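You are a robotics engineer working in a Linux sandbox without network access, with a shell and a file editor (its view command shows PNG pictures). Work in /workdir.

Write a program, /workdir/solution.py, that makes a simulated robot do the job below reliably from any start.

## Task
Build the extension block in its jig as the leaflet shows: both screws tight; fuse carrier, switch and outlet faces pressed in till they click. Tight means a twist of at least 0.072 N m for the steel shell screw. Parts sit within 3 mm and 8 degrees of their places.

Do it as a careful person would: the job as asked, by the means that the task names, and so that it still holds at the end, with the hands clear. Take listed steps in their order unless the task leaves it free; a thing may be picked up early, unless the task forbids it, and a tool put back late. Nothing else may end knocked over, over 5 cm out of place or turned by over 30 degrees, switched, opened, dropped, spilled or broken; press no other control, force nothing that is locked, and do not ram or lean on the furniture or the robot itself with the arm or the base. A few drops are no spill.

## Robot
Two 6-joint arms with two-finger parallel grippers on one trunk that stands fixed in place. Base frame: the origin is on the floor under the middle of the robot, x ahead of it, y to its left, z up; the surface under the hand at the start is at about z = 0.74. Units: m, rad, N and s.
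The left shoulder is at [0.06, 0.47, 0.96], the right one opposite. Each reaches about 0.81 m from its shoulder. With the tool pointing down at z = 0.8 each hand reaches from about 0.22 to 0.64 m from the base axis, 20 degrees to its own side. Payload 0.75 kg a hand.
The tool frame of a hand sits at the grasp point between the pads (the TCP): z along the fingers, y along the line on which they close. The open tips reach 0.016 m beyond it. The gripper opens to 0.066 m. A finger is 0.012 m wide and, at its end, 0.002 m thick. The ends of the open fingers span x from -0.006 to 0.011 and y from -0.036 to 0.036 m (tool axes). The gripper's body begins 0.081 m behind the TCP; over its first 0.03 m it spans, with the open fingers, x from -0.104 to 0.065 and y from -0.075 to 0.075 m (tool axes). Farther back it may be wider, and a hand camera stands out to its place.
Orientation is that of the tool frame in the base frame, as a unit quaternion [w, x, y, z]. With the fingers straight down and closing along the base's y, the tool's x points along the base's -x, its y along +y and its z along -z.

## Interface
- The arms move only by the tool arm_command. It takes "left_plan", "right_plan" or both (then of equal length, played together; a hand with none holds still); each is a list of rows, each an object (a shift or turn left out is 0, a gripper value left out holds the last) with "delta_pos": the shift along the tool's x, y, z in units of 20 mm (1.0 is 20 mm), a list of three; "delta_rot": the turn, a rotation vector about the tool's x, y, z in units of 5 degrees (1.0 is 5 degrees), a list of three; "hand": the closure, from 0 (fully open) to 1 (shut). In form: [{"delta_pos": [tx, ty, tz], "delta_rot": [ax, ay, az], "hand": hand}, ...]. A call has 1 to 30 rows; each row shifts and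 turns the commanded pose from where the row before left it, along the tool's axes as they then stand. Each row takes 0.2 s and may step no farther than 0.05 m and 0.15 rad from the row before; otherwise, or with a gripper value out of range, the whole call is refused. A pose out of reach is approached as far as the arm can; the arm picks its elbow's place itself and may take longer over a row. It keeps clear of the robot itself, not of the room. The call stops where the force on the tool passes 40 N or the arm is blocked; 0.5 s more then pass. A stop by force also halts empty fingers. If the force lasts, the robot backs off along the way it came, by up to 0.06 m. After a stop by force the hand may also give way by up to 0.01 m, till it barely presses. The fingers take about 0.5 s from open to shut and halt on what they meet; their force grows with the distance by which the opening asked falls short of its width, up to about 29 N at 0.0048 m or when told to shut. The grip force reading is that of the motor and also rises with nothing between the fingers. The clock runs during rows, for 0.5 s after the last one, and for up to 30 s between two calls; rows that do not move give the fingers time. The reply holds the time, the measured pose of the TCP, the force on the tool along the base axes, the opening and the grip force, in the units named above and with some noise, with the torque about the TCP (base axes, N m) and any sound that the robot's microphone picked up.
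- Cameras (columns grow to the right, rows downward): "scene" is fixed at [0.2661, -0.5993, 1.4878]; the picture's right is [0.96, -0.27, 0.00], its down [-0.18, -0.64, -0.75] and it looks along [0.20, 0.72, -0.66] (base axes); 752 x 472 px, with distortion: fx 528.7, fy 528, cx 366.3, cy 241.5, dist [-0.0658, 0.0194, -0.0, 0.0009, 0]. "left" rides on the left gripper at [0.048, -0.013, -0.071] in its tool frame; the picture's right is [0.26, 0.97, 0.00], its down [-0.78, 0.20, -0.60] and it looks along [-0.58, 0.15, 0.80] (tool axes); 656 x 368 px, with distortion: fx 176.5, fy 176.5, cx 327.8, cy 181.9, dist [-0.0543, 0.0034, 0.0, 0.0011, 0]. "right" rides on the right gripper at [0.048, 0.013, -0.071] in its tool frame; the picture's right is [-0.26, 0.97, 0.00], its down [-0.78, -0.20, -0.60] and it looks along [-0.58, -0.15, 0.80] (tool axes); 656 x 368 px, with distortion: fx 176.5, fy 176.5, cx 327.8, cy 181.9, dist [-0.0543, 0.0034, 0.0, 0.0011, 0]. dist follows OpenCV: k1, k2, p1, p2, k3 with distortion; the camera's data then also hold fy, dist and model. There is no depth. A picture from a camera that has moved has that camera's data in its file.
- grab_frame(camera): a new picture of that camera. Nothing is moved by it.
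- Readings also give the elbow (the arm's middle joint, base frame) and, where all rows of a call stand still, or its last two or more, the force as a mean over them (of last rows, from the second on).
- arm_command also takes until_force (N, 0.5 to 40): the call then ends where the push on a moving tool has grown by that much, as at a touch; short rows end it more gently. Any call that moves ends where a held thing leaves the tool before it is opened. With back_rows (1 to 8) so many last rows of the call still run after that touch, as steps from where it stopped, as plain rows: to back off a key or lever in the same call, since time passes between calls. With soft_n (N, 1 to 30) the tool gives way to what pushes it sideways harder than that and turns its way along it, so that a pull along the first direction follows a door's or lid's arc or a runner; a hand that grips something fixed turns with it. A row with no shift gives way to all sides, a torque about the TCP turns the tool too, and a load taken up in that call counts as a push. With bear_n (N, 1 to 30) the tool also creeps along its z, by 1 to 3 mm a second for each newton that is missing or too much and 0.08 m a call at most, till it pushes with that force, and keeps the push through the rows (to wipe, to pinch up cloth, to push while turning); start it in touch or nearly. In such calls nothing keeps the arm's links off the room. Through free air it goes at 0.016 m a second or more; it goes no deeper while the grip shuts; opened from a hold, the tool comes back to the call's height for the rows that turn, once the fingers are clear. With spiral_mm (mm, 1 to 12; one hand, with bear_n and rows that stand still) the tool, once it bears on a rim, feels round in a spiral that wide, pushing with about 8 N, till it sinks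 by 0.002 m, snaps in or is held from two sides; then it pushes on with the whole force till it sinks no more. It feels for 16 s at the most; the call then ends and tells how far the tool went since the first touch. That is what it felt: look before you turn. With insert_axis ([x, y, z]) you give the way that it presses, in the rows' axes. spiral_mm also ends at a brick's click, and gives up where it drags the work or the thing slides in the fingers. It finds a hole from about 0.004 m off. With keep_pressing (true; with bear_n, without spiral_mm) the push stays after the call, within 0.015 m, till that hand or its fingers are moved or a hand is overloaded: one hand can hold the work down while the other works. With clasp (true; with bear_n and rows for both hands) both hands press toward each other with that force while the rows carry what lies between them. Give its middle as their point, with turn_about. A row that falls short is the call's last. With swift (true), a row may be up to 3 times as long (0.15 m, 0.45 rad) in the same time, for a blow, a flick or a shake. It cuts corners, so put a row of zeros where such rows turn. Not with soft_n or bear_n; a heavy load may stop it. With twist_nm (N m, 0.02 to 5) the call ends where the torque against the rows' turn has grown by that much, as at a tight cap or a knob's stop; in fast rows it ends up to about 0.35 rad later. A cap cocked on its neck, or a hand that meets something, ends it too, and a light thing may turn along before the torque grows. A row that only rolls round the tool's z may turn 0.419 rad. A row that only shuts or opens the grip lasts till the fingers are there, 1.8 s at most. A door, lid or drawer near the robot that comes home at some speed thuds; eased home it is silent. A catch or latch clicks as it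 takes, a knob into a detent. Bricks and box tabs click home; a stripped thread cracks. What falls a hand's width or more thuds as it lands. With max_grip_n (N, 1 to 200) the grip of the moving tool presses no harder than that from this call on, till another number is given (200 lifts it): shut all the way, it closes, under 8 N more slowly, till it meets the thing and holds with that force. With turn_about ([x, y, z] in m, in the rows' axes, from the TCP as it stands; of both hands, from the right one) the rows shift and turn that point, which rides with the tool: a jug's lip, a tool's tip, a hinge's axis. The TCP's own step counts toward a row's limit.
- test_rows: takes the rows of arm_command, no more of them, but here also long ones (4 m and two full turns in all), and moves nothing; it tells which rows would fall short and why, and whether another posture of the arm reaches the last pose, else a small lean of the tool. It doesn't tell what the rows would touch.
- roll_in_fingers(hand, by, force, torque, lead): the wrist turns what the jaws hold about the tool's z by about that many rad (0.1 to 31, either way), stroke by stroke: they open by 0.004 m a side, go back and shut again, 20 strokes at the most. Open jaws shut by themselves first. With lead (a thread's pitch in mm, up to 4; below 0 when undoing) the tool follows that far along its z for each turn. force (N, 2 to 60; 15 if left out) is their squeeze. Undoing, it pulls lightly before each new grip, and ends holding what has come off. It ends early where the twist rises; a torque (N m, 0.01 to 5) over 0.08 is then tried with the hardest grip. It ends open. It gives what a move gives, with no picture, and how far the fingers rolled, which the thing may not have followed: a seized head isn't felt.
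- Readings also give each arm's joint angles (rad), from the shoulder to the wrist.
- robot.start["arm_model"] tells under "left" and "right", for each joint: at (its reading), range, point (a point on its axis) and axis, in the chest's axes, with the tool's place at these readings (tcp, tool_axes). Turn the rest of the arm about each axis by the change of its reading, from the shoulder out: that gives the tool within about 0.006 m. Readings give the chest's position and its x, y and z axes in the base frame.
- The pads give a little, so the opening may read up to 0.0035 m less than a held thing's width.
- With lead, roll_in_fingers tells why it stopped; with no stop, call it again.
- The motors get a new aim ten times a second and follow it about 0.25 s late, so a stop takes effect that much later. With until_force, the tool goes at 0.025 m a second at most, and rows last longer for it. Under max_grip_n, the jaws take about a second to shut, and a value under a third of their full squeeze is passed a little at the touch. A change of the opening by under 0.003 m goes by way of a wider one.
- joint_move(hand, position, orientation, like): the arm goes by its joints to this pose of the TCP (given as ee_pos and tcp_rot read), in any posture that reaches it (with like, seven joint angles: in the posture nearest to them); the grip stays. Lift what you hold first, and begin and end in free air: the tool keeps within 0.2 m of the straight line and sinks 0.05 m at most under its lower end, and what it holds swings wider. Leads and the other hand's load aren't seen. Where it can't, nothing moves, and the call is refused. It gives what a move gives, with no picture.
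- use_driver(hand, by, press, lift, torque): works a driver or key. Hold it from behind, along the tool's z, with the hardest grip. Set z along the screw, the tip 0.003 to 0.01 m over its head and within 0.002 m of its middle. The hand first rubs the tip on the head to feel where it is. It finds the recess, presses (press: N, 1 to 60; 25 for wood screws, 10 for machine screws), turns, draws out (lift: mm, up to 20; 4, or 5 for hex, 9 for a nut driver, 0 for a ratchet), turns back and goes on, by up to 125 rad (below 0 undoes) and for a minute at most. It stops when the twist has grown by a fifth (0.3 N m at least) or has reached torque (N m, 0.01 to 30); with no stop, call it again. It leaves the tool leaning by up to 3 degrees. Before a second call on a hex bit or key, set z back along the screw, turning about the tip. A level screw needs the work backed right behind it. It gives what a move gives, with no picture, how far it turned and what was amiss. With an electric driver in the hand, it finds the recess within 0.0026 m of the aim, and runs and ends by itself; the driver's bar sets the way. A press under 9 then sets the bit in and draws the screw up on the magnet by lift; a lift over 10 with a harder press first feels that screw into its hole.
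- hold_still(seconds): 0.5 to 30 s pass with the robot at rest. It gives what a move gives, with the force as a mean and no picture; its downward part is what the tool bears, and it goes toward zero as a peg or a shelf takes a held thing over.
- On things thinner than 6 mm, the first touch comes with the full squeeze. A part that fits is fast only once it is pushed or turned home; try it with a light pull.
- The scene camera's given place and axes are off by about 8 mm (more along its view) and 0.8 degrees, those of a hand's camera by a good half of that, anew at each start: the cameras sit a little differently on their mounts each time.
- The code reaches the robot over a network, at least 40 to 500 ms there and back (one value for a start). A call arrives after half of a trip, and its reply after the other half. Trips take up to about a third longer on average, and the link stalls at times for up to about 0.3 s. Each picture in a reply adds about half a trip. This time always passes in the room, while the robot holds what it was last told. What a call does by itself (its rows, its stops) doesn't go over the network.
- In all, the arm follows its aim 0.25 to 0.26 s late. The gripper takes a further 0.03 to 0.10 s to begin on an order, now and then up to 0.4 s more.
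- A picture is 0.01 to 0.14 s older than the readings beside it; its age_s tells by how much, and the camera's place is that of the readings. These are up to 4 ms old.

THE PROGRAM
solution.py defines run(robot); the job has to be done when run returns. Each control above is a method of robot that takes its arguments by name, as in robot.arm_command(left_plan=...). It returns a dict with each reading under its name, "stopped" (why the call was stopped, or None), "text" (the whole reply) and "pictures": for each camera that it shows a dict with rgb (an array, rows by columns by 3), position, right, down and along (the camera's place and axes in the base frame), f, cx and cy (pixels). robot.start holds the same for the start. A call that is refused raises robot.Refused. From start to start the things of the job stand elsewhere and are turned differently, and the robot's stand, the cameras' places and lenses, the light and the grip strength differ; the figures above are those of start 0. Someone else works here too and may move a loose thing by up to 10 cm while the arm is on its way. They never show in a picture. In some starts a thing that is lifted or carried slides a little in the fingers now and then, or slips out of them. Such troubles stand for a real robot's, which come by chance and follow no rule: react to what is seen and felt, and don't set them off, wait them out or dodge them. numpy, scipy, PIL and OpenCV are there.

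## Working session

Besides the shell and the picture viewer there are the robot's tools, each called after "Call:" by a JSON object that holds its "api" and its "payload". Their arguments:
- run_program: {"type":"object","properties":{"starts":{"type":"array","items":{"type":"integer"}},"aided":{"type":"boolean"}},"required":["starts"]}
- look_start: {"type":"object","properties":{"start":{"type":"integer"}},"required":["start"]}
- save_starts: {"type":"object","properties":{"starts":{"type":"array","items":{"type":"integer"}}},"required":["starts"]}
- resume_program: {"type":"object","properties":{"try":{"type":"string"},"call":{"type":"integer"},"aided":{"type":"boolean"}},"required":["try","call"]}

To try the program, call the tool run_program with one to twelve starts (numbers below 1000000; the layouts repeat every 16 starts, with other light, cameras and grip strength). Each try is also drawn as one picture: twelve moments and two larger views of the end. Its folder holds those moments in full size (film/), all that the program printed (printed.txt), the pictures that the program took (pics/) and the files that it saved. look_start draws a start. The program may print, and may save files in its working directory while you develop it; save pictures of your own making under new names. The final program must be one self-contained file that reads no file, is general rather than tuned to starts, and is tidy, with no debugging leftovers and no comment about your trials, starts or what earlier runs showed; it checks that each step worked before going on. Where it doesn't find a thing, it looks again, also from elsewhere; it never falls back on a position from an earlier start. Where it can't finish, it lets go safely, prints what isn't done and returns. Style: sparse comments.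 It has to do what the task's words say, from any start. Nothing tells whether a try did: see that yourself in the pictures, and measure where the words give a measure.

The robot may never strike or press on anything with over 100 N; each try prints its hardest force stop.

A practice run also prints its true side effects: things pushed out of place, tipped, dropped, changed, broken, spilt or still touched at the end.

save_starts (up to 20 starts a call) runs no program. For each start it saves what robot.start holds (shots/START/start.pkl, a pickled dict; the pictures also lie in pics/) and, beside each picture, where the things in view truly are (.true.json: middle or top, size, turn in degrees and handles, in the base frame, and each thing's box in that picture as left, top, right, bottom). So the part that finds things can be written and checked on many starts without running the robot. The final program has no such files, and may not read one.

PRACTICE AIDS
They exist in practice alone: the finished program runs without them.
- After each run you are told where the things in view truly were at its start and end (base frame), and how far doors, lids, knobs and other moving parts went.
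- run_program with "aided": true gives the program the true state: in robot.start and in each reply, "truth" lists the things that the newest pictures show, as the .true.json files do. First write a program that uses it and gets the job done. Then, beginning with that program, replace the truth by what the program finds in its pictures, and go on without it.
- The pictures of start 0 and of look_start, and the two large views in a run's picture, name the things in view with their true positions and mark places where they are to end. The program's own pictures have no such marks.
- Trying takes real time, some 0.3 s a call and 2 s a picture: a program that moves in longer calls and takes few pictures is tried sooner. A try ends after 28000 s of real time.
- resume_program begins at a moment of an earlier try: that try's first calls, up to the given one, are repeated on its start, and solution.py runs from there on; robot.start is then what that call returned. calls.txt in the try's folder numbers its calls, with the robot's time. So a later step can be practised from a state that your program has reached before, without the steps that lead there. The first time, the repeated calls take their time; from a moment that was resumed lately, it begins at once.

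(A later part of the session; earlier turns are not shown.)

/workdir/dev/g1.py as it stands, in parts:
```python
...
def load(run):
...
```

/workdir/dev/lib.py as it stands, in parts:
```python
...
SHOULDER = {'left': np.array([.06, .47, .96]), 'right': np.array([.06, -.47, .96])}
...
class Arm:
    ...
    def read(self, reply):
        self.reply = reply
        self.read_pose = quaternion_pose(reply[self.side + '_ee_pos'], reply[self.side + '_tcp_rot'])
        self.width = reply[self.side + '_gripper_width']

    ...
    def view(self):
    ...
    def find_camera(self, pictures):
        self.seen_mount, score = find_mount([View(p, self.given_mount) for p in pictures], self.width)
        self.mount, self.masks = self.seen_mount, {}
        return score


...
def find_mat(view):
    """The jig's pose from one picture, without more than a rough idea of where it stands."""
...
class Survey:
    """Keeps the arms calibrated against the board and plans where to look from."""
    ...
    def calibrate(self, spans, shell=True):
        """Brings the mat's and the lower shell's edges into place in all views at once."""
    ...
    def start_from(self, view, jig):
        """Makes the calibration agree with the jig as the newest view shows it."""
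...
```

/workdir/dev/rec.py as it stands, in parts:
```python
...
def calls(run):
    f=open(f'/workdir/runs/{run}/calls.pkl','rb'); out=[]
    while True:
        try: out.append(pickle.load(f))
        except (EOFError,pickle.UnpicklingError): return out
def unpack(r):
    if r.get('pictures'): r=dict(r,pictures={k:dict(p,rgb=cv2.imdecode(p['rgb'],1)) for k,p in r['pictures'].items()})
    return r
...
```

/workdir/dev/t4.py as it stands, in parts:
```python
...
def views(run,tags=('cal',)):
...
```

```bash
cd /workdir/src; cat 40_arm.py 50_survey.py
```

```text
# ---------------------------------------------------------------- one arm

class Trouble(Exception):
    """A step did not work out; the caller looks again and retries."""


OPEN = .066
RANDOM = np.random.default_rng(0)
PARKED = {side: pose(downward(np.pi), [.27, sign * .47, 1.09]) for side, sign in (('left', 1), ('right', -1))}


def quaternion_pose(position, q):
    w, v = q[0], np.array(q[1:], float)
    return pose(rot(unit(v) * 2 * np.arctan2(norm(v), w)), position)


def camera_pose(picture):
    u, _, vt = np.linalg.svd(np.array([picture['right'], picture['down'], picture['along']]).T)
    return pose(u @ vt, picture['position'])


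def between(A, B, step, turn=.08):
    """Poses on the straight way from A to B, without A."""
    way = gap(A, B)
    n = int(max(1, np.ceil(norm(way[:3]) / step), np.ceil(norm(way[3:]) / turn)))
    return [nudged(A, way * k / n) for k in range(1, n + 1)]


class Arm:
    """Poses are true ones: the readings plus the joint offsets that the calibration finds."""

    def __init__(self, robot, side):
        self.robot, self.side = robot, side
        self.offset = np.zeros(6)
        self.read(robot.start)
        self.aim, self.goal = self.read_pose, self.q
        self.heading = np.zeros(6)
        self.opening, self.load = OPEN, None
        self.picture = robot.start['pictures'][side]
        self.given_mount = inv(self.read_pose) @ camera_pose(self.picture)
        self.mount = self.seen_mount = self.given_mount
        self.masks = {}

    def read(self, reply):
        self.reply = reply
        self.read_pose = quaternion_pose(reply[self.side + '_ee_pos'], reply[self.side + '_tcp_rot'])
        self.width = reply[self.side + '_gripper_width']

    @property
    def q(self):
        return inverse(self.side, self.read_pose) + self.offset

    @property
    def T(self):
        return forward(self.side, self.q)

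    def points(self):
        return hand_points(self.opening, self.load)

    def friction(self, q):
        """How far each joint's command has to lead it."""
        reach = np.hypot(*(chain(self.side, q)[2] - SHOULDER[self.side])[:2])
        band = .003 + .02 * reach
        return np.array([0, -band, .006, 0, -.006, 0]) + self.heading * [.0046, band, .007, .0035, .003, .005]

    def send(self, aims, hand=None, **options):
        """Plays commanded poses; returns why the arm stopped early, if it did."""
        steps = []
        for T in aims:
            steps += between(steps[-1] if steps else self.aim, T, .047, .145)
        for first in range(0, len(steps), 30):
            rows = []
            for T in steps[first:first + 30]:
                move, self.aim = inv(self.aim) @ T, T
                rows.append({'delta_pos': (move[:3, 3] / .02).tolist(), 'delta_rot': (rotvec(move) / (5 * DEG)).tolist()})
                if hand is not None:
                    rows[-1]['hand'] = float(hand)
            self.read(self.robot.arm_command(**{self.side + '_plan': rows}, **options))
            if self.reply['stopped']:
                self.aim, self.goal = self.read_pose, self.q
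                return self.reply['stopped']

    def play(self, path, opening=None, **options):
        """Follows joint positions, leading each joint by its friction."""
        aims = []
        for q in path:
            moving = np.abs(q - self.goal) > 3e-4
            self.heading, self.goal = np.where(moving, np.sign(q - self.goal), self.heading), q
            aims.append(forward(self.side, q - self.offset + self.friction(q)))
        if opening is not None:
            self.opening = opening
        return self.send(aims, None if opening is None else 1 - opening / OPEN, **options)

    def line(self, *poses, step=.012, start=None):
        path, T = [], forward(self.side, self.goal) if start is None else start
        for goal in poses:
            path += [inverse(self.side, P) for P in between(T, goal, step)]
            T = goal
        return path

    def sweep(self, q0, q1, step=.012):
        """The straight way in joint space, without its start."""
        probes = [forward(self.side, q) for q in np.linspace(q0, q1, 5)]
        steps = np.array([gap(a, b) for a, b in zip(probes, probes[1:])])
        n = int(np.ceil(4 * max(norm(steps[:, :3]).max(), norm(steps[:, 3:]).max() * .15, 1e-6) / step))
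        return np.linspace(q0, q1, n + 1)[1:]

    def raised(self, q, height):
        T = forward(self.side, q)
        T[2, 3] = max(T[2, 3], height)
        inward = unit((SHOULDER[self.side] - T[:3, 3]) * [1, 1, 0])
        for pull in np.arange(0, .2, .01):
            if inverse(self.side, shifted(T, inward * pull))[2] > .6:
                break
        return np.clip(inverse(self.side, shifted(T, inward * pull)), LOWEST, HIGHEST)

    def route(self, goal, obstacles, margin):
        """Joint positions between which the straight ways to the goal are free, or None."""
        points, start = self.points(), self.goal
        ends = [(obstacles.arm_clearance(self.side, q, points), forward(self.side, q)[:3, 3]) for q in (start, goal)]

        def free(q):
            tip = forward(self.side, q)[:3, 3]
            need = min(margin, *(clearance - .002 + .1 * norm(tip - end) for clearance, end in ends))
            return obstacles.arm_clearance(self.side, q, points) > need

        def clear(*way):
            return all(free(q) for a, b in zip(way, way[1:]) for path in [self.sweep(a, b)]
                       for k in (2, 0, 1, 3) for q in path[k::4])

        low = max(end[2] for _, end in ends)
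        for via in [[]] + [[self.raised(start, z), self.raised(goal, z)] for z in (low + .025, .88, .94, 1.02) if z > low]:
            if clear(start, *via, goal):
                return [start, *via, goal]
        trees = [[start]], [[goal]]
        for k in range(500):
            own, other = trees[k % 2], trees[1 - k % 2]
            way = own[RANDOM.integers(len(own))]
            step = (RANDOM.normal(size=6) + [0, 0, 1, 0, 0, 0]) * [.04, .04, .04, .2, .2, .4] * RANDOM.uniform(.2, 1.3)
            q = inverse(self.side, nudged(forward(self.side, way[-1]), step))
            if allowed(q) and norm(q - way[-1]) < 1.5 and clear(way[-1], q):
                own.append(way + [q])
                rest = min(other, key=lambda end: norm(end[-1] - q) - 5 * forward(self.side, end[-1])[2, 3])
                if clear(q, rest[-1]):
                    way = (own[-1] + rest[::-1])[::1 - 2 * (k % 2)]
                    for i in range(len(way) - 2, 0, -1):
                        if clear(way[i - 1], way[i + 1]):
                            del way[i]
                    return way

    def paced(self, way, obstacles):
        """One joint position for each row; slow where there is little room."""
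        points, rows = self.points(), []
        for a, b in zip(way, way[1:]):
            path = np.vstack([a, self.sweep(a, b)])
            poses = [forward(self.side, q) for q in path]
            steps = np.array([gap(P, Q) for P, Q in zip(poses, poses[1:])])
            speed = np.clip([.7 * obstacles.arm_clearance(self.side, q, points) for q in path[1:]], .012, .036)
            time = np.r_[0, np.cumsum(np.maximum(norm(steps[:, :3]), norm(steps[:, 3:]) * .27) / speed + 1e-6)]
            ticks = np.linspace(0, time[-1], int(time[-1]) + 2)[1:]
            rows += [a + (b - a) * share for share in np.interp(ticks, time, np.linspace(0, 1, len(time)))] + [b]
        return rows

    def look(self):
        self.picture = self.robot.grab_frame(camera=self.side)['pictures'][self.side]
        return self.view()

    def view(self):
        view = View(self.picture, np.eye(4))
        view.arm, view.width = self, self.width
        view.read_q = inverse(self.side, camera_pose(self.picture) @ inv(self.given_mount))
        self.locate(view)
        key = round(self.width / MM)
        if key not in self.masks:
            self.masks[key] = hand_mask(view, self.seen_mount, key * MM)
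        view.mask = self.masks[key]
        return view

    def locate(self, view):
        view.tool = forward(self.side, view.read_q + self.offset)
        view.T = view.tool @ self.mount

    def find_camera(self, pictures):
        self.seen_mount, score = find_mount([View(p, self.given_mount) for p in pictures], self.width)
        self.mount, self.masks = self.seen_mount, {}
        return score


# ---------------------------------------------------------------- finding the board, calibrating, looking around

USUAL_JIG = at(550, 20, 752, -90 * DEG)
AREA = ((-330, 350), (-290, 190))
DOUBT = np.r_[np.tile([.025] * 3 + [.06] * 3 + [.0006] * 3 + [.004] * 3, 2), .1, .1, .002, .1]


def find_mat(view):
    """The jig's pose from one picture, without more than a rough idea of where it stands."""
    cell = 8
    xs, ys = np.arange(-520, 521, cell), np.arange(-380, 301, cell)
    ground = np.stack([*np.meshgrid(xs, ys), np.zeros((len(ys), len(xs)))], -1) * MM
    fits = []
    for yaw in np.arange(-12, 13, 4) * DEG:
        frame = USUAL_JIG @ at(yaw=yaw)
        points = apply(frame, ground)
        green = np.where(sample(view.channel('green'), view.project(points)) > .06, 1., -1.) * view.sees(points)
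        inner, outer = (cv2.boxFilter(green, -1, ((MAT[2] + rim) // cell | 1, (MAT[3] + rim) // cell | 1), normalize=False)
                        for rim in (0, 80))
        score = (3 * inner - 2 * outer) - 1e3 * (norm(ground - [0, MAT[1] * MM, 0]) > .2)
        row, column = np.unravel_index(score.argmax(), score.shape)
        fits.append((score.max(), frame @ at(xs[column], ys[row] - MAT[1])))
    results = []
    for _, T in sorted(fits, key=lambda f: -f[0])[:3]:
        results.append(fit(MAT_SHAPE, T, [view], (25, 25, 15, 4, 4, 4), (24, 18, 12, 8, 5, 3), channel='green', polar=True))
    return max(results, key=lambda r: r.score)


class Survey:
    """Keeps the arms calibrated against the board and plans where to look from."""

    def __init__(self, robot):
        self.arms = {side: Arm(robot, side) for side in SHOULDER}
        self.jig = self.home = USUAL_JIG
        self.views, self.solution = [], np.zeros(len(DOUBT))

    def furniture(self):
        home, jig = self.home, self.jig
        leaflet = home @ pose(rot(-X * 30 * DEG), np.array([0, 128, -BOARD_THICKNESS]) * MM)
        return ([block(home, (-900, 900), (-300, 500), (-100, -BOARD_THICKNESS), name='bench'),
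                 block(leaflet, (-245, 245), (0, 30), (0, 300), name='leaflet'),
                 block(leaflet, (250, 830), (-10, 30), (0, 300), name='leaflet'),
                 block(leaflet, (-800, -320), (-20, 30), (0, 300), name='leaflet'),
                 block(home, (312, 850), (-170, 80), (-12, 0), name='neighbour'),
                 block(home, (350, 850), (-170, 80), (0, 40), name='neighbour'),
                 block(home, (-770, -330), (-150, 50), (-12, 0), name='neighbour'),
                 block(home, (-770, -348), (-150, 50), (0, 42), name='neighbour'),
                 around(jig, box(0, -45, 536, 250, -BOARD_THICKNESS, 0), 'board')]
                + driver(home, 334, 24) + driver(jig, 237, -107)
                + [around(jig, solid, 'fixture') for solid in STOPS + FIXTURES[:2]])

    def obstacles(self):
        return Obstacles(self.furniture() + [block(self.jig, (-300, 330), (-280, 130), (0, 35))])

    def go(self, arm, goal, opening=None, margin=.02):
        for other in self.arms.values():
            if other is not arm and norm(other.T[:3, 3] - PARKED[other.side][:3, 3]) > .05:
                self.travel(other, inverse(other.side, PARKED[other.side]), None, margin)
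        self.travel(arm, goal, opening, margin)

    def travel(self, arm, goal, opening, margin):
        obstacles = self.obstacles()
        way = arm.route(goal, obstacles, margin)
        if way is None:
            raise Trouble('no free way')
        if arm.play(arm.paced(way, obstacles), opening):
            raise Trouble('the arm was stopped on its way')

    def adopt(self, x):
        """x: joint offsets, camera mounts and the jig's pose, each in units of its doubt."""
        self.solution, x = x, x * DOUBT
        for arm, own in zip(self.arms.values(), x[:24].reshape(2, 12)):
            arm.goal = arm.goal - arm.offset + own[:6]
            arm.offset, arm.mount = own[:6], nudged(arm.seen_mount, own[6:], .016 * Z)
        self.jig = self.home = nudged(USUAL_JIG, np.r_[x[24:27], 0, 0, x[27]])
        for view in self.views:
            view.arm.locate(view)

    def slopes(self):
        """How the jig moves, as each view has it, with the calibration's unknowns."""
        x, jig, cameras, columns = self.solution, self.jig, [view.T for view in self.views], []
        for change in np.eye(len(x)) * .01:
            self.adopt(x + change)
            columns.append([gap(jig, T @ inv(view.T) @ self.jig) * 100 for T, view in zip(cameras, self.views)])
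        self.adopt(x)
        return np.transpose(columns, (1, 2, 0))

    def calibrate(self, spans, shell=True):
        """Brings the mat's and the lower shell's edges into place in all views at once."""
        slopes = self.slopes()
        for span in spans:
            terms = []
            for view, slope in zip(self.views, slopes):
                for shape, channel in [(MAT_SHAPE, 'green')] + [(LOWER, 'colour')] * (shell and span < 7):
                    edges = shape.edges(self.jig, view)
                    if len(edges.points) > 5:
                        J, *rest = edge_terms(view, self.jig, edges, span, channel, True)
                        terms.append((J @ slope, *rest))
            self.adopt(self.solution + pull_to_edges(terms, span, np.eye(len(DOUBT)) * 4, self.solution)[0])

    def start_from(self, view, jig):
        """Makes the calibration agree with the jig as the newest view shows it."""
        seen, weight = inv(view.T) @ jig, certainty((1, 1, 1, .5, .5, .5))
        for _ in range(3):
            slopes = self.slopes()
            info = np.eye(len(DOUBT)) + sum(slope.T @ weight @ slope for slope in slopes)
            pull = slopes[-1].T @ weight @ gap(self.jig, view.T @ seen)
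            self.adopt(self.solution + np.linalg.solve(info, pull - self.solution))

    def first_look(self, arm):
        sign = np.sign(SHOULDER[arm.side][1])
        for x, y, z, yaw, pitch in ((.44, .13, 1.05, 0, -25), (.4, .05, 1.08, 0, -35), (.36, .15, 1.08, 180, 0),
                                    (.45, .2, 1.08, -40, -30)):
            goal = inverse(arm.side, pose(downward(sign * yaw * DEG, pitch * DEG), [x, sign * y, z]))
            self.go(arm, goal, OPEN)
            pictures = [arm.picture]
            arm.look()
            arm.find_camera(pictures + [arm.picture])
            view = arm.view()
            found = find_mat(view)
            if found.score > .5:
                self.views.append(view)
                self.start_from(view, found.T)
                return self.calibrate((6, 4, 3))
        raise Trouble('the work board was not found')

    def sight(self, arm, q, points, obstacles):
        """Pixels per millimetre with which the camera would show each point."""
        view = View(arm.picture, forward(arm.side, q) @ arm.mount)
        view.mask = arm.masks[min(arm.masks, key=lambda key: abs(key * MM - arm.opening))]
        offset = view.T[:3, 3] - points
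        sharp = view.K[0, 0] * MM / norm(offset) * np.sqrt(np.maximum(unit(offset)[:, 2], 0)) * view.sees(points)
        good = sharp > 0
        if good.any():
            sharp[good] *= ~obstacles.hide(view.T[:3, 3], points[good])
        return sharp

    def viewpoints(self, arm, targets, distances, count, margin):
        """Random free arm positions that have one of the targets in view."""
        obstacles, points, found = self.obstacles(), arm.points(), []
        for _ in range(40 * count):
            R = rot(level(RANDOM.uniform(0, 360) * DEG) * RANDOM.uniform(0, 38) * DEG)
            R = R @ downward(RANDOM.uniform(0, 360) * DEG)
            eye = arm.mount[:3, 3] + unit(Z + X * RANDOM.uniform(-.3, .1)) * RANDOM.uniform(*distances)
            q = inverse(arm.side, pose(R, targets[RANDOM.integers(len(targets))] - R @ eye))
            if allowed(q) and q[2] > .6 and q[4] > .5 and obstacles.arm_clearance(arm.side, q, points) > margin:
                found.append(q)
                if len(found) == count:
                    break
        return found

    def scan(self):
        """Looks at the whole work area from several sides with both hands, calibrating on the way."""
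        xs, ys = (np.arange(low + 20, high, 40) for low, high in AREA)
        cells = np.array([[x, y, 0] for x in xs for y in ys]) * MM
        best = np.zeros((2, len(cells)))
        for arm in self.arms['left'], self.arms['right']:
            self.first_look(arm)
            points = apply(self.jig, cells)
            mine = norm(points - SHOULDER[arm.side]) < norm(points - SHOULDER[arm.side] * [1, -1, 1]) + .03
            tall = Obstacles(driver(self.home, 334, 24) + driver(self.jig, 237, -107))
            options = self.viewpoints(arm, points[mine], (.16, .32), 150, .04)
            sights = np.minimum([self.sight(arm, q, points, tall) for q in options], .85) ** 2
            chosen = []
            for _ in range(7):
                worth = (np.maximum(sights, best[0]) + .6 * np.clip(sights, best[1], best[0])) @ (.2 + mine)
                worth[chosen] = 0
                chosen.append(worth.argmax())
                best = np.sort(np.vstack([best, sights[chosen[-1]]]), 0)[:0:-1]
            left = [options[k] for k in chosen]
            for done in range(len(left)):
                q = left.pop(int(np.argmin([norm((q - arm.goal) * [3, 3, 2, 1, 1, 1]) for q in left])))
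                try:
                    self.go(arm, q, margin=.035)
                except Trouble:
                    continue
                self.views.append(arm.look())
                self.calibrate((16, 10, 6) if done < 3 else (8, 4))
        self.calibrate((4, 3, 2, 1.5))
```

```bash
cd /workdir/dev; cat build.py dbg.py rec.py aid.py g1.py g2.py ba.py dry.py
```

```text
import glob,sys
src=''.join(open(f).read() for f in sorted(glob.glob('/workdir/src/[0-9]*.py')))
open('/workdir/dev/lib.py','w').write(src.rstrip()+'\n')
if len(sys.argv)>1:
    extra='' if sys.argv[1]=='final' else '\n\n'+open(f'/workdir/dev/{sys.argv[1]}.py').read().replace('#AID',open('/workdir/dev/aid.py').read()).replace('from lib import *','')
    open('/workdir/solution.py','w').write(src.rstrip()+'\n'+extra)
import os; os.environ.setdefault('OMP_NUM_THREADS','1')
from lib import *
import pickle, json, glob, time, sys
np.set_printoptions(precision=3,suppress=True,linewidth=200)
def shot(s): return pickle.load(open(f'/workdir/shots/{s}/start.pkl','rb'))
def draw(v,items,size=400,crop=None,pad=14,flip=True,mask=False):
    pts=[]
    for M,T in items:
        e=M.edges(T,v)
        if len(e.points): pts.append((v.project(apply(T,e.points-e.spans*.22)),v.project(apply(T,e.points+e.spans*.22))))
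    h,w=v.rgb.shape[:2]
    if crop is None:
        if pts: a=np.vstack([q[0] for q in pts]); crop=[int(max(0,a[:,0].min()-pad)),int(max(0,a[:,1].min()-pad)),int(min(w,a[:,0].max()+pad)),int(min(h,a[:,1].max()+pad))]
        else: crop=[0,0,w,h]
    im=v.rgb[...,::-1].copy()
    if mask: im[cv2.morphologyEx(v.mask.astype(np.uint8),cv2.MORPH_GRADIENT,np.ones((2,2),np.uint8))>0]=(255,0,255)
    im=im[crop[1]:crop[3],crop[0]:crop[2]]; sc=size/max(im.shape[:2])
    im=(255*np.clip(im/np.percentile(im,99.7),0,1)**0.8).astype(np.uint8)
    im=cv2.resize(im,None,fx=sc,fy=sc,interpolation=cv2.INTER_CUBIC)
    for k,(A,B) in enumerate(pts):
        for a,b in zip(A,B):
            f=lambda u:tuple((((u-crop[:2]+.5)*sc-.5)*16).round().astype(int).tolist())
            cv2.line(im,f(a),f(b),[(0,0,255),(0,255,0),(255,128,0),(0,255,255),(255,0,255)][k%5],1,cv2.LINE_AA,4)
    return im[::-1,::-1].copy() if flip else im
def grid(ims,cols,out='/workdir/v/a.png',labels=None):
    h=max(i.shape[0] for i in ims); w=max(i.shape[1] for i in ims); rows=(len(ims)+cols-1)//cols
    W=np.zeros((rows*h,cols*w,3),np.uint8)
    for k,i in enumerate(ims):
        W[k//cols*h:k//cols*h+i.shape[0],k%cols*w:k%cols*w+i.shape[1]]=i
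        if labels is not None: cv2.putText(W,str(labels[k]),(k%cols*w+3,k//cols*h+14),0,0.5,(0,255,255),1)
    cv2.imwrite(out,W)
"""dev: records every call of a run; replays it offline"""
import pickle,os,time,copy,glob,cv2
class Rec:
    def __init__(s,robot):
        s.r=robot; s.start=robot.start; s.Refused=robot.Refused; s.n=0; s.f=open('calls.pkl','wb'); s.put('start',{},robot.start); s.t=time.process_time()
    def put(s,name,kw,r):
        r=dict(r)
        if r.get('pictures'): r['pictures']={k:dict(p,rgb=cv2.imencode('.png',p['rgb'])[1]) for k,p in r['pictures'].items()}
        pickle.dump((name,kw,r),s.f); s.f.flush()
    def __getattr__(s,name):
        def call(**kw):
            r=getattr(s.r,name)(**kw); s.n+=1; s.put(name,kw,r); return r
        return call
    def __reduce__(s): return (str,('robot',))
def calls(run):
    f=open(f'/workdir/runs/{run}/calls.pkl','rb'); out=[]
    while True:
        try: out.append(pickle.load(f))
        except (EOFError,pickle.UnpicklingError): return out
def unpack(r):
    if r.get('pictures'): r=dict(r,pictures={k:dict(p,rgb=cv2.imdecode(p['rgb'],1)) for k,p in r['pictures'].items()})
    return r
class End(BaseException): pass
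class Replay:
    Refused=KeyError
    def __init__(s,run,stop=10**9): s.L=calls(run); s.start=unpack(s.L[0][2]); s.n=0; s.stop=stop
    def __getattr__(s,name):
        if name.startswith('__'): raise AttributeError(name)
        def call(**kw):
            s.n+=1
            if s.n>=min(len(s.L),s.stop): raise End('end')
            if s.L[s.n][0]!=name or set(kw)!=set(s.L[s.n][1]): raise End(f'diverged at {s.n}: {name} vs {s.L[s.n][0]}')
            return unpack(s.L[s.n][2])
        return call
    def __reduce__(s): return (str,('robot',))
from lib import *
import sys,time,pickle,traceback; sys.path.insert(0,'/workdir/dev')
np.set_printoptions(precision=3,suppress=True,linewidth=200)
NAMES={'grey cord sleeve':SLEEVE,'upper block shell':UPPER,'brass contact strip':STRIP,'blue fuse carrier':FUSE,'black mains switch':SWITCH,'steel shell screw':SCREW,'pink outlet face':FACE}
def start_id(robot):
    return min(range(16),key=lambda s:norm(np.array(pickle.load(open(f'/workdir/shots/{s}/start.pkl','rb'))['left_ee_pos'])-robot.start['left_ee_pos']))
class Truth:
    def __init__(s,robot): s.r=robot; s.start=robot.start; s.Refused=robot.Refused; s.things=[]; s.add(robot.start)
    def add(s,r):
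        new=r.get('truth') or []
        s.things=[t for t in s.things if not any(n['name']==t['name'] and (norm(np.subtract(n['centre'],t['centre']))<.02 or not any(w in t['name'] for w in('face','screw','strip','eye'))) for n in new)]+list(new)
    def __getattr__(s,name):
        def call(**kw):
            r=getattr(s.r,name)(**kw); s.add(r); return r
        return call
    def get(s,name): return [t for t in s.things if name in t['name']]
    def jig(s):
        t=s.get('extension block work board')[0]; return at(t['centre'][0]*1e3,t['centre'][1]*1e3,752,t['yaw']*DEG)@at(0,45)
    def parts(s,jig):
        G=jig@inv(s.jig()); out=[]
        for t in s.things:
            if t['name'] in NAMES:
                sh=NAMES[t['name']]; mid=(sh.corners.min(0)+sh.corners.max(0))/2
                out.append(Record(name=t['name'],shape=sh,T=G@pose(rot(Z*t['yaw']*DEG),t['centre'])@pose(p=-mid),tilt=t['tilt'],centre=apply(G,t['centre']),truth=t))
        return out
def part_blocks(parts):
    return [around(p.T,p.shape.corners/MM) if p.tilt<10 else block(pose(p=p.centre),(-18,18),(-18,18),(-12,15)) for p in parts]
from dbg import *
from rec import *
def load(run):
    L=calls(run); S=Survey(Record(start=unpack(L[0][2]))); n={h:0 for h in SHOULDER}; S.truth={}
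    for name,kw,r in L:
        for t in r.get('truth',[]): S.truth[t['name'],tuple(np.round(t['centre'],2))]=t
        if name=='arm_command':
            for a in S.arms.values(): a.read(r); a.goal=a.q
        if name=='grab_frame':
            a=S.arms[kw['camera']]; old=a.picture; a.picture=unpack(r)['pictures'][a.side]; n[a.side]+=1
            if n[a.side]==1:
                a.find_camera([old,a.picture]); v=a.view(); f=find_mat(v); S.views.append(v); S.start_from(v,f.T); S.calibrate((6,4,3))
            else:
                S.views.append(a.view()); S.calibrate((16,10,6) if n[a.side]<5 else (8,4))
    S.calibrate((4,3,2,1.5)); return S
if __name__=='__main__':
  for s in map(int,sys.argv[1:]):
    t=time.time(); S=load(f'007_start{s}'); c=[t for k,t in S.truth.items() if k[0]=='lower block shell'][0]['centre']
    print(s,(gap(at(c[0]*1e3,c[1]*1e3,752,-90*DEG),S.jig)*1e3).round(1),round(time.time()-t))
    for a in S.arms.values(): print(a.side,(a.offset*1e3).round(0),(gap(a.seen_mount,a.mount)*1e3).round(1))
    print(*[(gap(S.jig,f.T)[:3]*1e3).round(1).tolist() for v in S.views for f in [fit(LOWER,S.jig,[v],(2,2,2,.1,.1,.1),(3,2,1.5),polar=True)] if f.count>100])
    for v in S.views: v.cache={}
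    pickle.dump(S,open(f'S7_{s}.pkl','wb'))
from dbg import *
S=pickle.load(open('S7_0.pkl','rb'))
def ortho(v,T,x=(-300,300),y=(-200,110),r=1.5,z=0):
    xs,ys=np.meshgrid(np.arange(x[0],x[1],1/r),np.arange(y[1],y[0],-1/r))
    P=apply(T,np.stack([xs,ys,xs*0+z],-1)*MM); im=sample(v.rgb,v.project(P))[...,::-1]*v.sees(P)[...,None]
    im=im.astype(np.uint8).copy()
    f=lambda a,b:(int((a-x[0])*r),int((y[1]-b)*r))
    cv2.rectangle(im,f(-265,77),f(265,-167),(0,0,255),1)
    return im
if __name__=='__main__':
    ims=[]
    for k in (0,2,10): 
        v=S.views[k]; ims+=[ortho(v,v.T@v.fix.jig),ortho(v,S.jig)]
    grid(ims,2)
from dbg import *
TRUE={0:(550,45),2:(550,45),3:(600,-55),7:(550,-5),9:(550,45),11:(550,45)}
def observe(v,shape,T,span,channel,polar=True):
    e=shape.edges(T,v)
    if len(e.points)<6: return None
    P=apply(T,e.points); uv=v.project(P)
    along=v.project(P+e.spans@T[:3,:3].T*.1)-uv; n=unit(along[:,::-1]*[1,-1])
    n*=np.sign(((v.project(P+1e-4*unit(e.side)@T[:3,:3].T)-uv)*n).sum(1))[:,None]
    off,st=edge_peaks(v.channel(channel),uv,n,span,e.shade*polar)
    a=st*np.exp(-.5*(off/span)**2); k=a.argmax(1); i=np.arange(len(k)); s=st[i,k]
    w=np.minimum(norm(along)*10/3,1)*s**2/(s**2+.04**2)
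    return Record(P=e.points,n=n,d=(uv*n).sum(1)+off[i,k],w=np.sqrt(w),spans=e.spans)
def grav(side,q):
    T,el,wr,ax=chain(side,q); o=[SHOULDER[side]]*2+[el,wr,wr,wr]
    ms=[(.8,(SHOULDER[side]+el)/2,1),(.7,(el+wr)/2,3),(.5,wr+.06*T[:3,2],4),(.45,apply(T,[-.01,0,-.1]),5)]
    return np.array([sum(m*np.cross(c-o[j],-9.81*Z)@ax[j] for m,c,l in ms if l>=j) for j in range(6)])
def place(v,x,o):
    a=v.arm; dq=x[:6]*.03
    if 'sag' in o: dq=dq+x[16:22]*v.g*[0,.005,.005,.02,.02,.02]
    if 'play' in o: dq=dq+x[22:28]*np.tanh(v.g/.02)*.01
    if 'head' in o: dq=dq+x[28:34]*v.head*.01
    v.T=forward(a.side,v.read_q+dq)@nudged(a.seen_mount,x[6:12]*([.001]*3+[.01]*3),.016*Z)
    v.K=v.K0.copy(); v.dist=v.d0.copy()
    if 'lens' in o: v.K[0,0]*=1+x[12]*.01; v.K[1,1]*=1+x[12]*.01; v.dist[0]+=x[13]*.003; v.K[:2,2]+=x[14:16]*1.5
def solve(S,s,h,o,mat,spans=(8,6,4,3,2,2),x=None,fitmat=True):
    J=at(*TRUE[s],752,-90*DEG); V=[v for v in S.views if v.arm.side==h]; a=S.arms[h]
    for k,v in enumerate(V):
        if not hasattr(v,'K0'): v.K0=v.K.copy(); v.d0=v.dist.copy(); v.g=grav(h,v.read_q); v.head=np.sign(v.read_q-V[k-1].read_q)
    if x is None:
        x=np.zeros(38); x[:6]=a.offset/.03; first=True
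    else: first=False
    for span in spans:
        m=np.array(mat)+x[34:38]
        M=Shape([box((m[0]+m[1])/2,(m[2]+m[3])/2,m[1]-m[0],m[3]-m[2],-.01,0)],step=5)
        obs=[]
        for v in V:
            if not first: place(v,x,o)
            for sh,ch in((LOWER,'colour'),(M,'green')):
                b=observe(v,sh,S.jig if first else J,span,ch)
                if b: 
                    b.k=None
                    if sh is M: b.k=np.where(abs(b.spans[:,0])>abs(b.spans[:,1]),2+(b.P[:,1]>0),0+(b.P[:,0]>0)); b.D=np.eye(3)[b.k//2]*MM
                    obs.append((v,b))
        first=False; x0=x.copy()
        def res(x,raw=False):
            for v in V: place(v,x,o)
            r=[b.w*((v.project(apply(J,b.P if b.k is None else b.P+b.D*(x-x0)[34:38][b.k][:,None]))*b.n).sum(1)-b.d) for v,b in obs]
            if raw: return r
            r=np.concatenate(r); c=span/4
            return np.r_[r/(1+(r/c)**2)**.35,x[:34]*1.,x[34:]*(.1 if fitmat else 100)]
        x=least_squares(res,x,method='lm',max_nfev=300).x
    r=res(x,True)
    return x,(res(x)**2).sum(),obs,r
if __name__=='__main__':
  for s in map(int,sys.argv[1:]):
    S=pickle.load(open(f'S7_{s}.pkl','rb'))
    for h in SHOULDER:
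        mat=(-262,262,-164,74); x0=None
        for o in ((),('lens',),('sag',),('play',),('head',),('lens','sag','play')):
            x,c,obs,r=solve(S,s,h,o,mat,x=x0,spans=(8,6,4,3,2,2) if x0 is None else (4,3,2))
            if x0 is None: x0=x
            print(s,h[0],o,round(c),'mat',(mat+x[34:]).round(1),'off',(x[:6]*30).round(0),'mnt',x[6:12].round(1),*[(x[a:b]).round(1) for n,a,b in(('lens',12,16),('sag',16,22),('play',22,28),('head',28,34)) if n in o],flush=True)
import os; os.environ['OMP_NUM_THREADS']='1'
import sys; sys.path.insert(0,'/workdir'); sys.path.insert(0,'/workdir/dev')
import solution, pickle, numpy as np
from solution import *
from scipy.spatial.transform import Rotation as Ro
class Fake:
    Refused=KeyError
    def __init__(s,n):
        s.start=pickle.load(open(f'/workdir/shots/{n}/start.pkl','rb')); s.t=0; s.n=0; s.p=0
        import json; s.start['truth']=list({(t['name'],tuple(t['centre'])):t for c in('scene','left','right') for t in json.load(open(f'/workdir/shots/{n}/pics/000_{c}.true.json'))['things']}.values())
        s.T={h:quaternion_pose(s.start[h+'_ee_pos'],s.start[h+'_tcp_rot']) for h in SHOULDER}; s.w={h:.066 for h in SHOULDER}
        s.M={h:inv(s.T[h])@camera_pose(s.start['pictures'][h]) for h in SHOULDER}
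    def reply(s):
        r=dict(s.start,pictures={},stopped=None,time=s.t); s.n+=1
        for h,T in s.T.items(): r[h+'_ee_pos']=T[:3,3].tolist(); r[h+'_tcp_rot']=np.roll(Ro.from_matrix(T[:3,:3]).as_quat(),1).tolist(); r[h+'_gripper_width']=s.w[h]
        return r
    def arm_command(s,**k):
        for h in SHOULDER:
            for r in k.get(h+'_plan',[]):
                assert norm(r['delta_pos'])*.02<=.05 and norm(r['delta_rot'])*5*DEG<=.15
                s.T[h]=s.T[h]@pose(rot(np.array(r['delta_rot'])*5*DEG),np.array(r['delta_pos'])*.02); s.t+=.2
                if 'hand' in r: s.w[h]=.066*(1-r['hand'])
        s.t+=.5; return s.reply()
    def grab_frame(s,camera):
        r=s.reply(); s.p+=1; p=dict(s.start['pictures'][camera])
        if camera!='scene': C=s.T[camera]@s.M[camera]; p.update(position=C[:3,3].tolist(),right=C[:3,0].tolist(),down=C[:3,1].tolist(),along=C[:3,2].tolist())
        r['pictures']={camera:p}; return r
    def hold_still(s,seconds): return s.reply()
    def roll_in_fingers(s,**k): return s.reply()
def fake_scan(S):
    t=[t for t in S.arms['left'].robot.start['truth'] if t['name']=='extension block work board'][0]
    S.jig=S.home=at(t['centre'][0]*1e3,t['centre'][1]*1e3,752,t['yaw']*DEG)@at(0,45)
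    for a in S.arms.values(): a.view(); S.go(a,inverse(a.side,PARKED[a.side]))
if __name__=='__main__':
    Survey.scan=fake_scan
    os.chdir('/tmp'); f=Fake(int(sys.argv[1])); solution.run(f); print('time',f.t,'calls',f.n,'pics',f.p)
```

```bash
cd /workdir/dev; cat exp2.py exp3.py; ls ../shots ../shots/0 ../shots/0/pics; python3 -c "
import json
print(json.dumps(json.load(open('../shots/0/pics/000_scene.true.json')))[:3500])"
```

```text
from lib import *
import sys; sys.path.insert(0,'/workdir/dev')
exec(open('/workdir/dev/aid.py').read().replace('from lib import *',''))
def run(robot):
    from rec import Rec
    robot=Truth(Rec(robot)); S=Survey(robot); sid=start_id(robot)
    try:
        S.scan(); parts=robot.parts(S.jig)
        extra=part_blocks(parts)+[around(S.jig,box(0,0,220,56,0,27))]
        S.obstacles=lambda:Obstacles(S.furniture()+extra)
        if sid in (1,5,10):
            arm=S.arms['left']; O=S.obstacles()
            for push in {1:(6,12,22),5:(16,28),10:(10,18)}[sid]:
                jig=S.jig@inv(J0)@robot.jig() if 'J0' in dir() else S.jig; J0=J0 if 'J0' in dir() else robot.jig()
                O=Obstacles(part_blocks(robot.parts(jig))+[around(jig,box(0,0,240,77,0,27))])
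                c=[(min(O.distances(apply(T,hand_points(0))).min(),.015)-abs(x)*1e-4,T) for x in range(-60,61,10) for y in range(-150,-55,10) for T in [pose(downward(np.pi),apply(jig,[x*MM,y*MM,.016]))] if inverse('left',T)[2]>.7]
                T=max(c,key=lambda e:e[0])[1]; print('press at',apply(inv(jig),T[:3,3]),push)
                S.go(arm,inverse('left',shifted(T,Z*.05)),0)
                arm.play(arm.line(shifted(T,Z*-.004),step=.006)); print('down',gap(T,arm.T)*1e3,arm.reply['left_ft_force'])
                arm.send([arm.aim]*8,bear_n=push); print('bear',gap(T,arm.T)*1e3,arm.reply['left_ft_force'],arm.reply['stopped'],arm.reply['text'].split('chest axes')[1][60:])
                a0=arm.aim; way=np.array([-.05,-.04,0])
                arm.send([shifted(a0,way*k/16) for k in range(1,17)],bear_n=push); print('drag',gap(T,arm.T)*1e3,arm.reply['left_ft_force'],arm.reply['stopped'],arm.reply['text'].split('chest axes')[1][60:])
                arm.send([arm.aim]*4); print('rest',gap(T,arm.T)*1e3,arm.reply['left_ft_force'])
                arm.send([shifted(arm.aim,Z*.01*k) for k in range(1,9)]+[shifted(arm.aim,Z*.08)]*3); print('up',gap(T,arm.T)*1e3,'aim err',gap(arm.aim,arm.read_pose)*1e3)
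                arm.aim,arm.goal=arm.read_pose,arm.q
                robot.grab_frame(camera='scene'); print(robot.get('extension block work board'))
            return
        want={0:('fuse','upper','strip','switch'),2:('sleeve','face','switch','screw'),3:('fuse','face','upper'),9:('screw','switch','fuse','upper'),11:('sleeve','face','strip')}[sid]
        for side in SHOULDER:
          arm=S.arms[side]
          for w in want:
            for p in sorted([p for p in parts if w in p.name],key=lambda p:p.centre[0])[:2 if w=='screw' else 1]:
                if (p.centre[1]>0)!=(side=='left'): continue
                tg=apply(p.T,[[x,0,.01] for x in(-.08,0,.08)]) if w=='upper' else p.centre[None]
                opts=S.viewpoints(arm,tg,(.095,.125),60,.018); chosen=[]
                if not opts: continue
                eye=np.array([(forward(side,q)@arm.mount)[:3,3] for q in opts]); d=unit(eye-p.centre)
                for k in range(7 if w=='upper' else 5):
                    chosen.append(int(np.argmin(d[:,2])) if not chosen else int(np.argmax(np.min([norm(d-d[c]) for c in chosen],0))))
                for k in sorted(chosen,key=lambda k:opts[k][5]):
                    try: S.go(arm,opts[k])
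                    except Trouble as e: print(e); continue
                    arm.play([opts[k]]*2); v=arm.look(); v.tag=p.name; S.views.append(v); print(p.name,len(S.views)-1,'err',(gap(forward(side,opts[k]),v.tool)*1e3).round(1),((v.read_q+arm.offset-opts[k])*1e3).round(0),arm.heading)
        S.parts=parts; del S.obstacles
        for v in S.views: v.cache={}
    except Exception: traceback.print_exc(file=sys.stdout)
from lib import *
#AID
def run(robot):
    from rec import Rec
    robot=Truth(Rec(robot)); S=Survey(robot); sid=start_id(robot); f=open('log.txt','w')
    def P(*a): print(*a,file=f,flush=True)
    def board(): t=robot.get('extension block work board')[0]; return t['centre'][:2],t['yaw']
    def refresh():
        robot.grab_frame(camera='scene'); S.jig=G@robot.jig(); extra=part_blocks(robot.parts(S.jig))+[around(S.jig,box(0,0,220,56,0,27))]
        S.obstacles=lambda:Obstacles(S.furniture()+extra); P('board',board(),[t['centre'] for t in robot.get('lower block')])
    def settle(arm,T,opening=None):
        S.go(arm,inverse(arm.side,shifted(T,Z*.035)),opening,.012); arm.play(arm.line(shifted(T,Z*.012),step=.008)); e=gap(arm.T,shifted(T,Z*.012))[:3]*[1,1,0]
        arm.play(arm.line(shifted(T,e),step=.004)); P('at',(gap(T,arm.T)*1e3).round(1),arm.reply[arm.side+'_ft_force'])
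    def tug(arm,way,steps,down=0.):
        p0=arm.T[:3,3]; a0=arm.aim; lead=-Z*down; d=unit(way)
        for k in range(steps):
            s=(arm.T[:3,3]-p0)@d
            if s>norm(way)-.003: break
            side=(p0+d*s-arm.T[:3,3])*[1,1,0]
            lead=lead+d*min(.008,norm(way)-s)+np.clip(side,-.01,.01)*.8
            st=arm.send(between(arm.aim,shifted(a0,lead),.003))
            P(' tug',((arm.T[:3,3]-p0)*1e3).round(1),'lead',(gap(arm.read_pose,arm.aim)*1e3).round(0),arm.reply[arm.side+'_ft_force'],board(),st or '')
            if st: break
        arm.goal=arm.q; arm.play([arm.goal]*3); P('relaxed',((arm.T[:3,3]-p0)*1e3).round(1))
    def away(arm,opening):
        arm.goal=arm.q; arm.play([arm.goal]*2,opening); arm.play(arm.line(shifted(arm.T,Z*.04-unit((arm.T[:3,3]-SHOULDER[arm.side])*[1,1,0])*.002))); refresh()
    def tool(x,y,z,yaw,pitch=0,lean=0): 
        R=downward(yaw*DEG,pitch*DEG,lean*DEG); return S.jig@pose(R,np.array([x,y,z])*MM-R@[.0034,0,.016])
    def best(arm,x,y,z,yaws,op):
        O=S.obstacles(); c=[]
        for yaw in yaws:
            for pitch in range(-40,41,5):
                T=tool(x,y,z,yaw,pitch); q=inverse(arm.side,shifted(T,Z*.035))
                if allowed(q) and q[2]>.62: c.append((min(O.arm_clearance(arm.side,q,hand_points(op)),.022)-abs(pitch)*2e-4,yaw,pitch,T))
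        c=max(c,key=lambda e:e[0]); P(c[:3]); return c[3]
    try:
        S.scan(); G=S.jig@inv(robot.jig()); refresh(); L,R=S.arms['left'],S.arms['right']
        rad=lambda a:unit((a.T[:3,3]-SHOULDER[a.side])*[1,1,0])
        if sid==1:
            P('push'); settle(L,tool(-170,-181,-9,180),0); tug(L,rad(L)*.03,9); L.play(L.line(shifted(L.T,-rad(L)*.01))); away(L,0)
            for down in(.012,.028):
                P('press drag',down); settle(L,tool(-215,-110,0,180),0); L.send(between(L.aim,shifted(L.aim,-Z*down),.004)); P(L.reply['left_ft_force']); tug(L,-rad(L)*.03,8); away(L,0)
            T=pose(downward(np.pi),[.4,.25,.85]); S.go(L,inverse('left',shifted(T,Z*.03)))
            for k in range(3):
                T=shifted(T,np.array([.01,.01,-.01])); q=rotvec(T); q=np.r_[np.cos(norm(q)/2),unit(q)*np.sin(norm(q)/2)]; t0=L.reply['time']
                L.read(robot.joint_move(hand='left',position=T[:3,3].tolist(),orientation=q.tolist())); P('joint_move',(gap(T,L.read_pose)*1e3).round(1),L.reply['time']-t0,L.reply['stopped'])
                L.aim=T; L.send([T]*5); P('   then',(gap(T,L.read_pose)*1e3).round(1))
        if sid in(5,3):
            P('nest grip'); settle(R,best(R,187,-33,1,(0,90,180,-90),.045),.045); R.play([R.goal]*4,0); P(R.width); tug(R,np.array([-.07,-.02,0]),22,.003); away(R,.045)
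            P('rear hook'); settle(L,best(L,-245,89,-9,(0,180,150,-30,120,-60),0),0); tug(L,np.array([-.07,0,0]),18); L.play(L.line(shifted(L.T,X*.004))); away(L,0)
        if sid==10:
            P('block grip'); settle(R,best(R,156,-100,3,(90,-90),.045),.045); R.play([R.goal]*4,0); P(R.width); tug(R,np.array([-.07,-.02,0]),22); away(R,.045)
            P('stop grip'); settle(L,best(L,-119,0,1,(90,-90),.045),.045); L.play([L.goal]*4,0); P(L.width); tug(L,np.array([-.06,.02,0]),22,.003); away(L,.045)
    except Exception: traceback.print_exc(file=sys.stdout)
../shots:
0
1
10
11
12
13
14
15
2
3
4
5
6
7
8
9

../shots/0:
pics
start.pkl

../shots/0/pics:
000_left.json
000_left.png
000_left.true.json
000_right.json
000_right.png
000_right.true.json
000_scene.json
000_scene.png
000_scene.true.json
{"time_s": 0.0, "things": [{"name": "grey cord sleeve", "centre": [0.478, 0.155, 0.762], "size": [0.031, 0.018, 0.02], "yaw": -61.0, "tilt": 0, "foot_top_z": [0.752, 0.772], "box": [353, 246, 369, 259]}, {"name": "upper block shell", "centre": [0.389, 0.036, 0.759], "size": [0.22, 0.056, 0.014], "yaw": 98.0, "tilt": 0, "foot_top_z": [0.752, 0.766], "box": [300, 273, 370, 359]}, {"name": "brass contact strip", "centre": [0.59, 0.25, 0.761], "size": [0.096, 0.004, 0.019], "yaw": -90.0, "tilt": 0, "foot_top_z": [0.752, 0.771], "box": [400, 219, 406, 234]}, {"name": "brass contact strip", "centre": [0.55, 0.25, 0.761], "size": [0.096, 0.004, 0.019], "yaw": -90.0, "tilt": 0, "foot_top_z": [0.752, 0.771], "box": [381, 221, 389, 237]}, {"name": "blue fuse carrier", "centre": [0.492, 0.057, 0.767], "size": [0.012, 0.028, 0.03], "yaw": 131.0, "tilt": 0, "foot_top_z": [0.752, 0.782], "box": [377, 274, 389, 295]}, {"name": "black mains switch", "centre": [0.586, -0.243, 0.75], "size": [0.02, 0.026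, 0.032], "yaw": -3.0, "tilt": 90, "foot_top_z": [0.74, 0.76], "box": [486, 400, 509, 426]}, {"name": "steel shell screw", "centre": [0.356, -0.136, 0.75], "size": [0.009, 0.009, 0.02], "yaw": 16.0, "tilt": 0, "foot_top_z": [0.74, 0.76], "box": [335, 387, 341, 397]}, {"name": "steel shell screw", "centre": [0.485, -0.123, 0.762], "size": [0.009, 0.009, 0.02], "yaw": -52.0, "tilt": 0, "foot_top_z": [0.752, 0.772]}, {"name": "pink outlet face", "centre": [0.429, 0.324, 0.752], "size": [0.031, 0.039, 0.012], "yaw": 103.0, "tilt": 44, "foot_top_z": [0.737, 0.767]}, {"name": "pink outlet face", "centre": [0.369, 0.198, 0.753], "size": [0.031, 0.039, 0.012], "yaw": 68.0, "tilt": 23, "foot_top_z": [0.738, 0.768], "box": [295, 247, 304, 261]}, {"name": "pink outlet face", "centre": [0.657, 0.337, 0.746], "size": [0.031, 0.039, 0.012], "yaw": -93.0, "tilt": 0, "foot_top_z": [0.74, 0.752], "box": [405, 189, 424, 201]}, {"name": "cross screwdriver", "centre": [0.444, -0.192, 0.858], "size": [0.204, 0.034, 0.031], "yaw": 92.0, "tilt": 88, "foot_top_z": [0.756, 0.961], "handles": [[0.444, -0.195, 0.915]], "box": [395, 317, 423, 394]}, {"name": "extension block work board", "centre": [0.505, 0.045, 0.775], "size": [0.536, 0.25, 0.07], "yaw": -90.0, "tilt": 0, "foot_top_z": [0.74, 0.81], "box": [317, 201, 515, 439]}, {"name": "lower block shell", "centre": [0.55, 0.045, 0.765], "size": [0.22, 0.056, 0.027], "yaw": -90.0, "tilt": 0, "foot_top_z": [0.752, 0.779], "box": [383, 243, 449, 334]}, {"name": "cross screwdriver", "centre": [0.574, -0.289, 0.858], "size": [0.204, 0.034, 0.031], "yaw": 92.0, "tilt": 88, "foot_top_z": [0.756, 0.961], "handles": [[0.574, -0.292, 0.915]], "box": [511, 351, 549, 428]}, {"name": "white socket module", "centre": [0.45, -0.32, 0.765], "size": [0.024, 0.039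, 0.026], "yaw": -90.0, "tilt": 0, "foot_top_z": [0.752, 0.778], "box": [420, 465, 453, 491]}]}
```

View /workdir/start0/pics/000_scene.png

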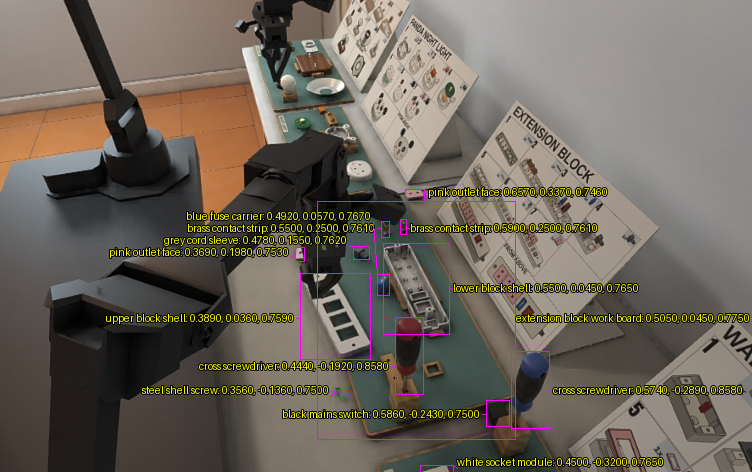

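```bash
cd /workdir/dev; python3 build.py; cat > h1.py <<'E'
from g1 import *
def load8(run):
    L=calls(run); S=Survey(Record(start=unpack(L[0][2]))); n={h:0 for h in SHOULDER}; S.truth={}; S.close=[]
    for name,kw,r in L:
        if name=='arm_command':
            for a in S.arms.values(): a.read(r); a.goal=a.q
        if name=='grab_frame' and kw['camera']!='scene':
            a=S.arms[kw['camera']]; old=a.picture; a.picture=unpack(r)['pictures'][a.side]; n[a.side]+=1
            if len(S.views)>=16:
                v=a.view(); v.truth=r['truth']; S.views.append(v); continue
            if n[a.side]==1:
                a.find_camera([old,a.picture]); v=a.view(); f=find_mat(v); S.views.append(v); S.start_from(v,f.T); S.calibrate((6,4,3))
            else:
                S.views.append(a.view()); S.calibrate((16,10,6) if n[a.side]<5 else (8,4))
            S.views[-1].truth=r['truth']
    S.calibrate((4,3,2,1.5)); return S
for s in map(int,sys.argv[1:]):
    S=load8(f'008_start{s}')
    for v in S.views: v.cache={}
    pickle.dump(S,open(f'S8_{s}.pkl','wb')); print(s,len(S.views))
E
(python3 h1.py 0 2 11 & python3 h1.py 3 9; wait)
```

```text
3 33
9 39
0 33
2 41
11 26
```

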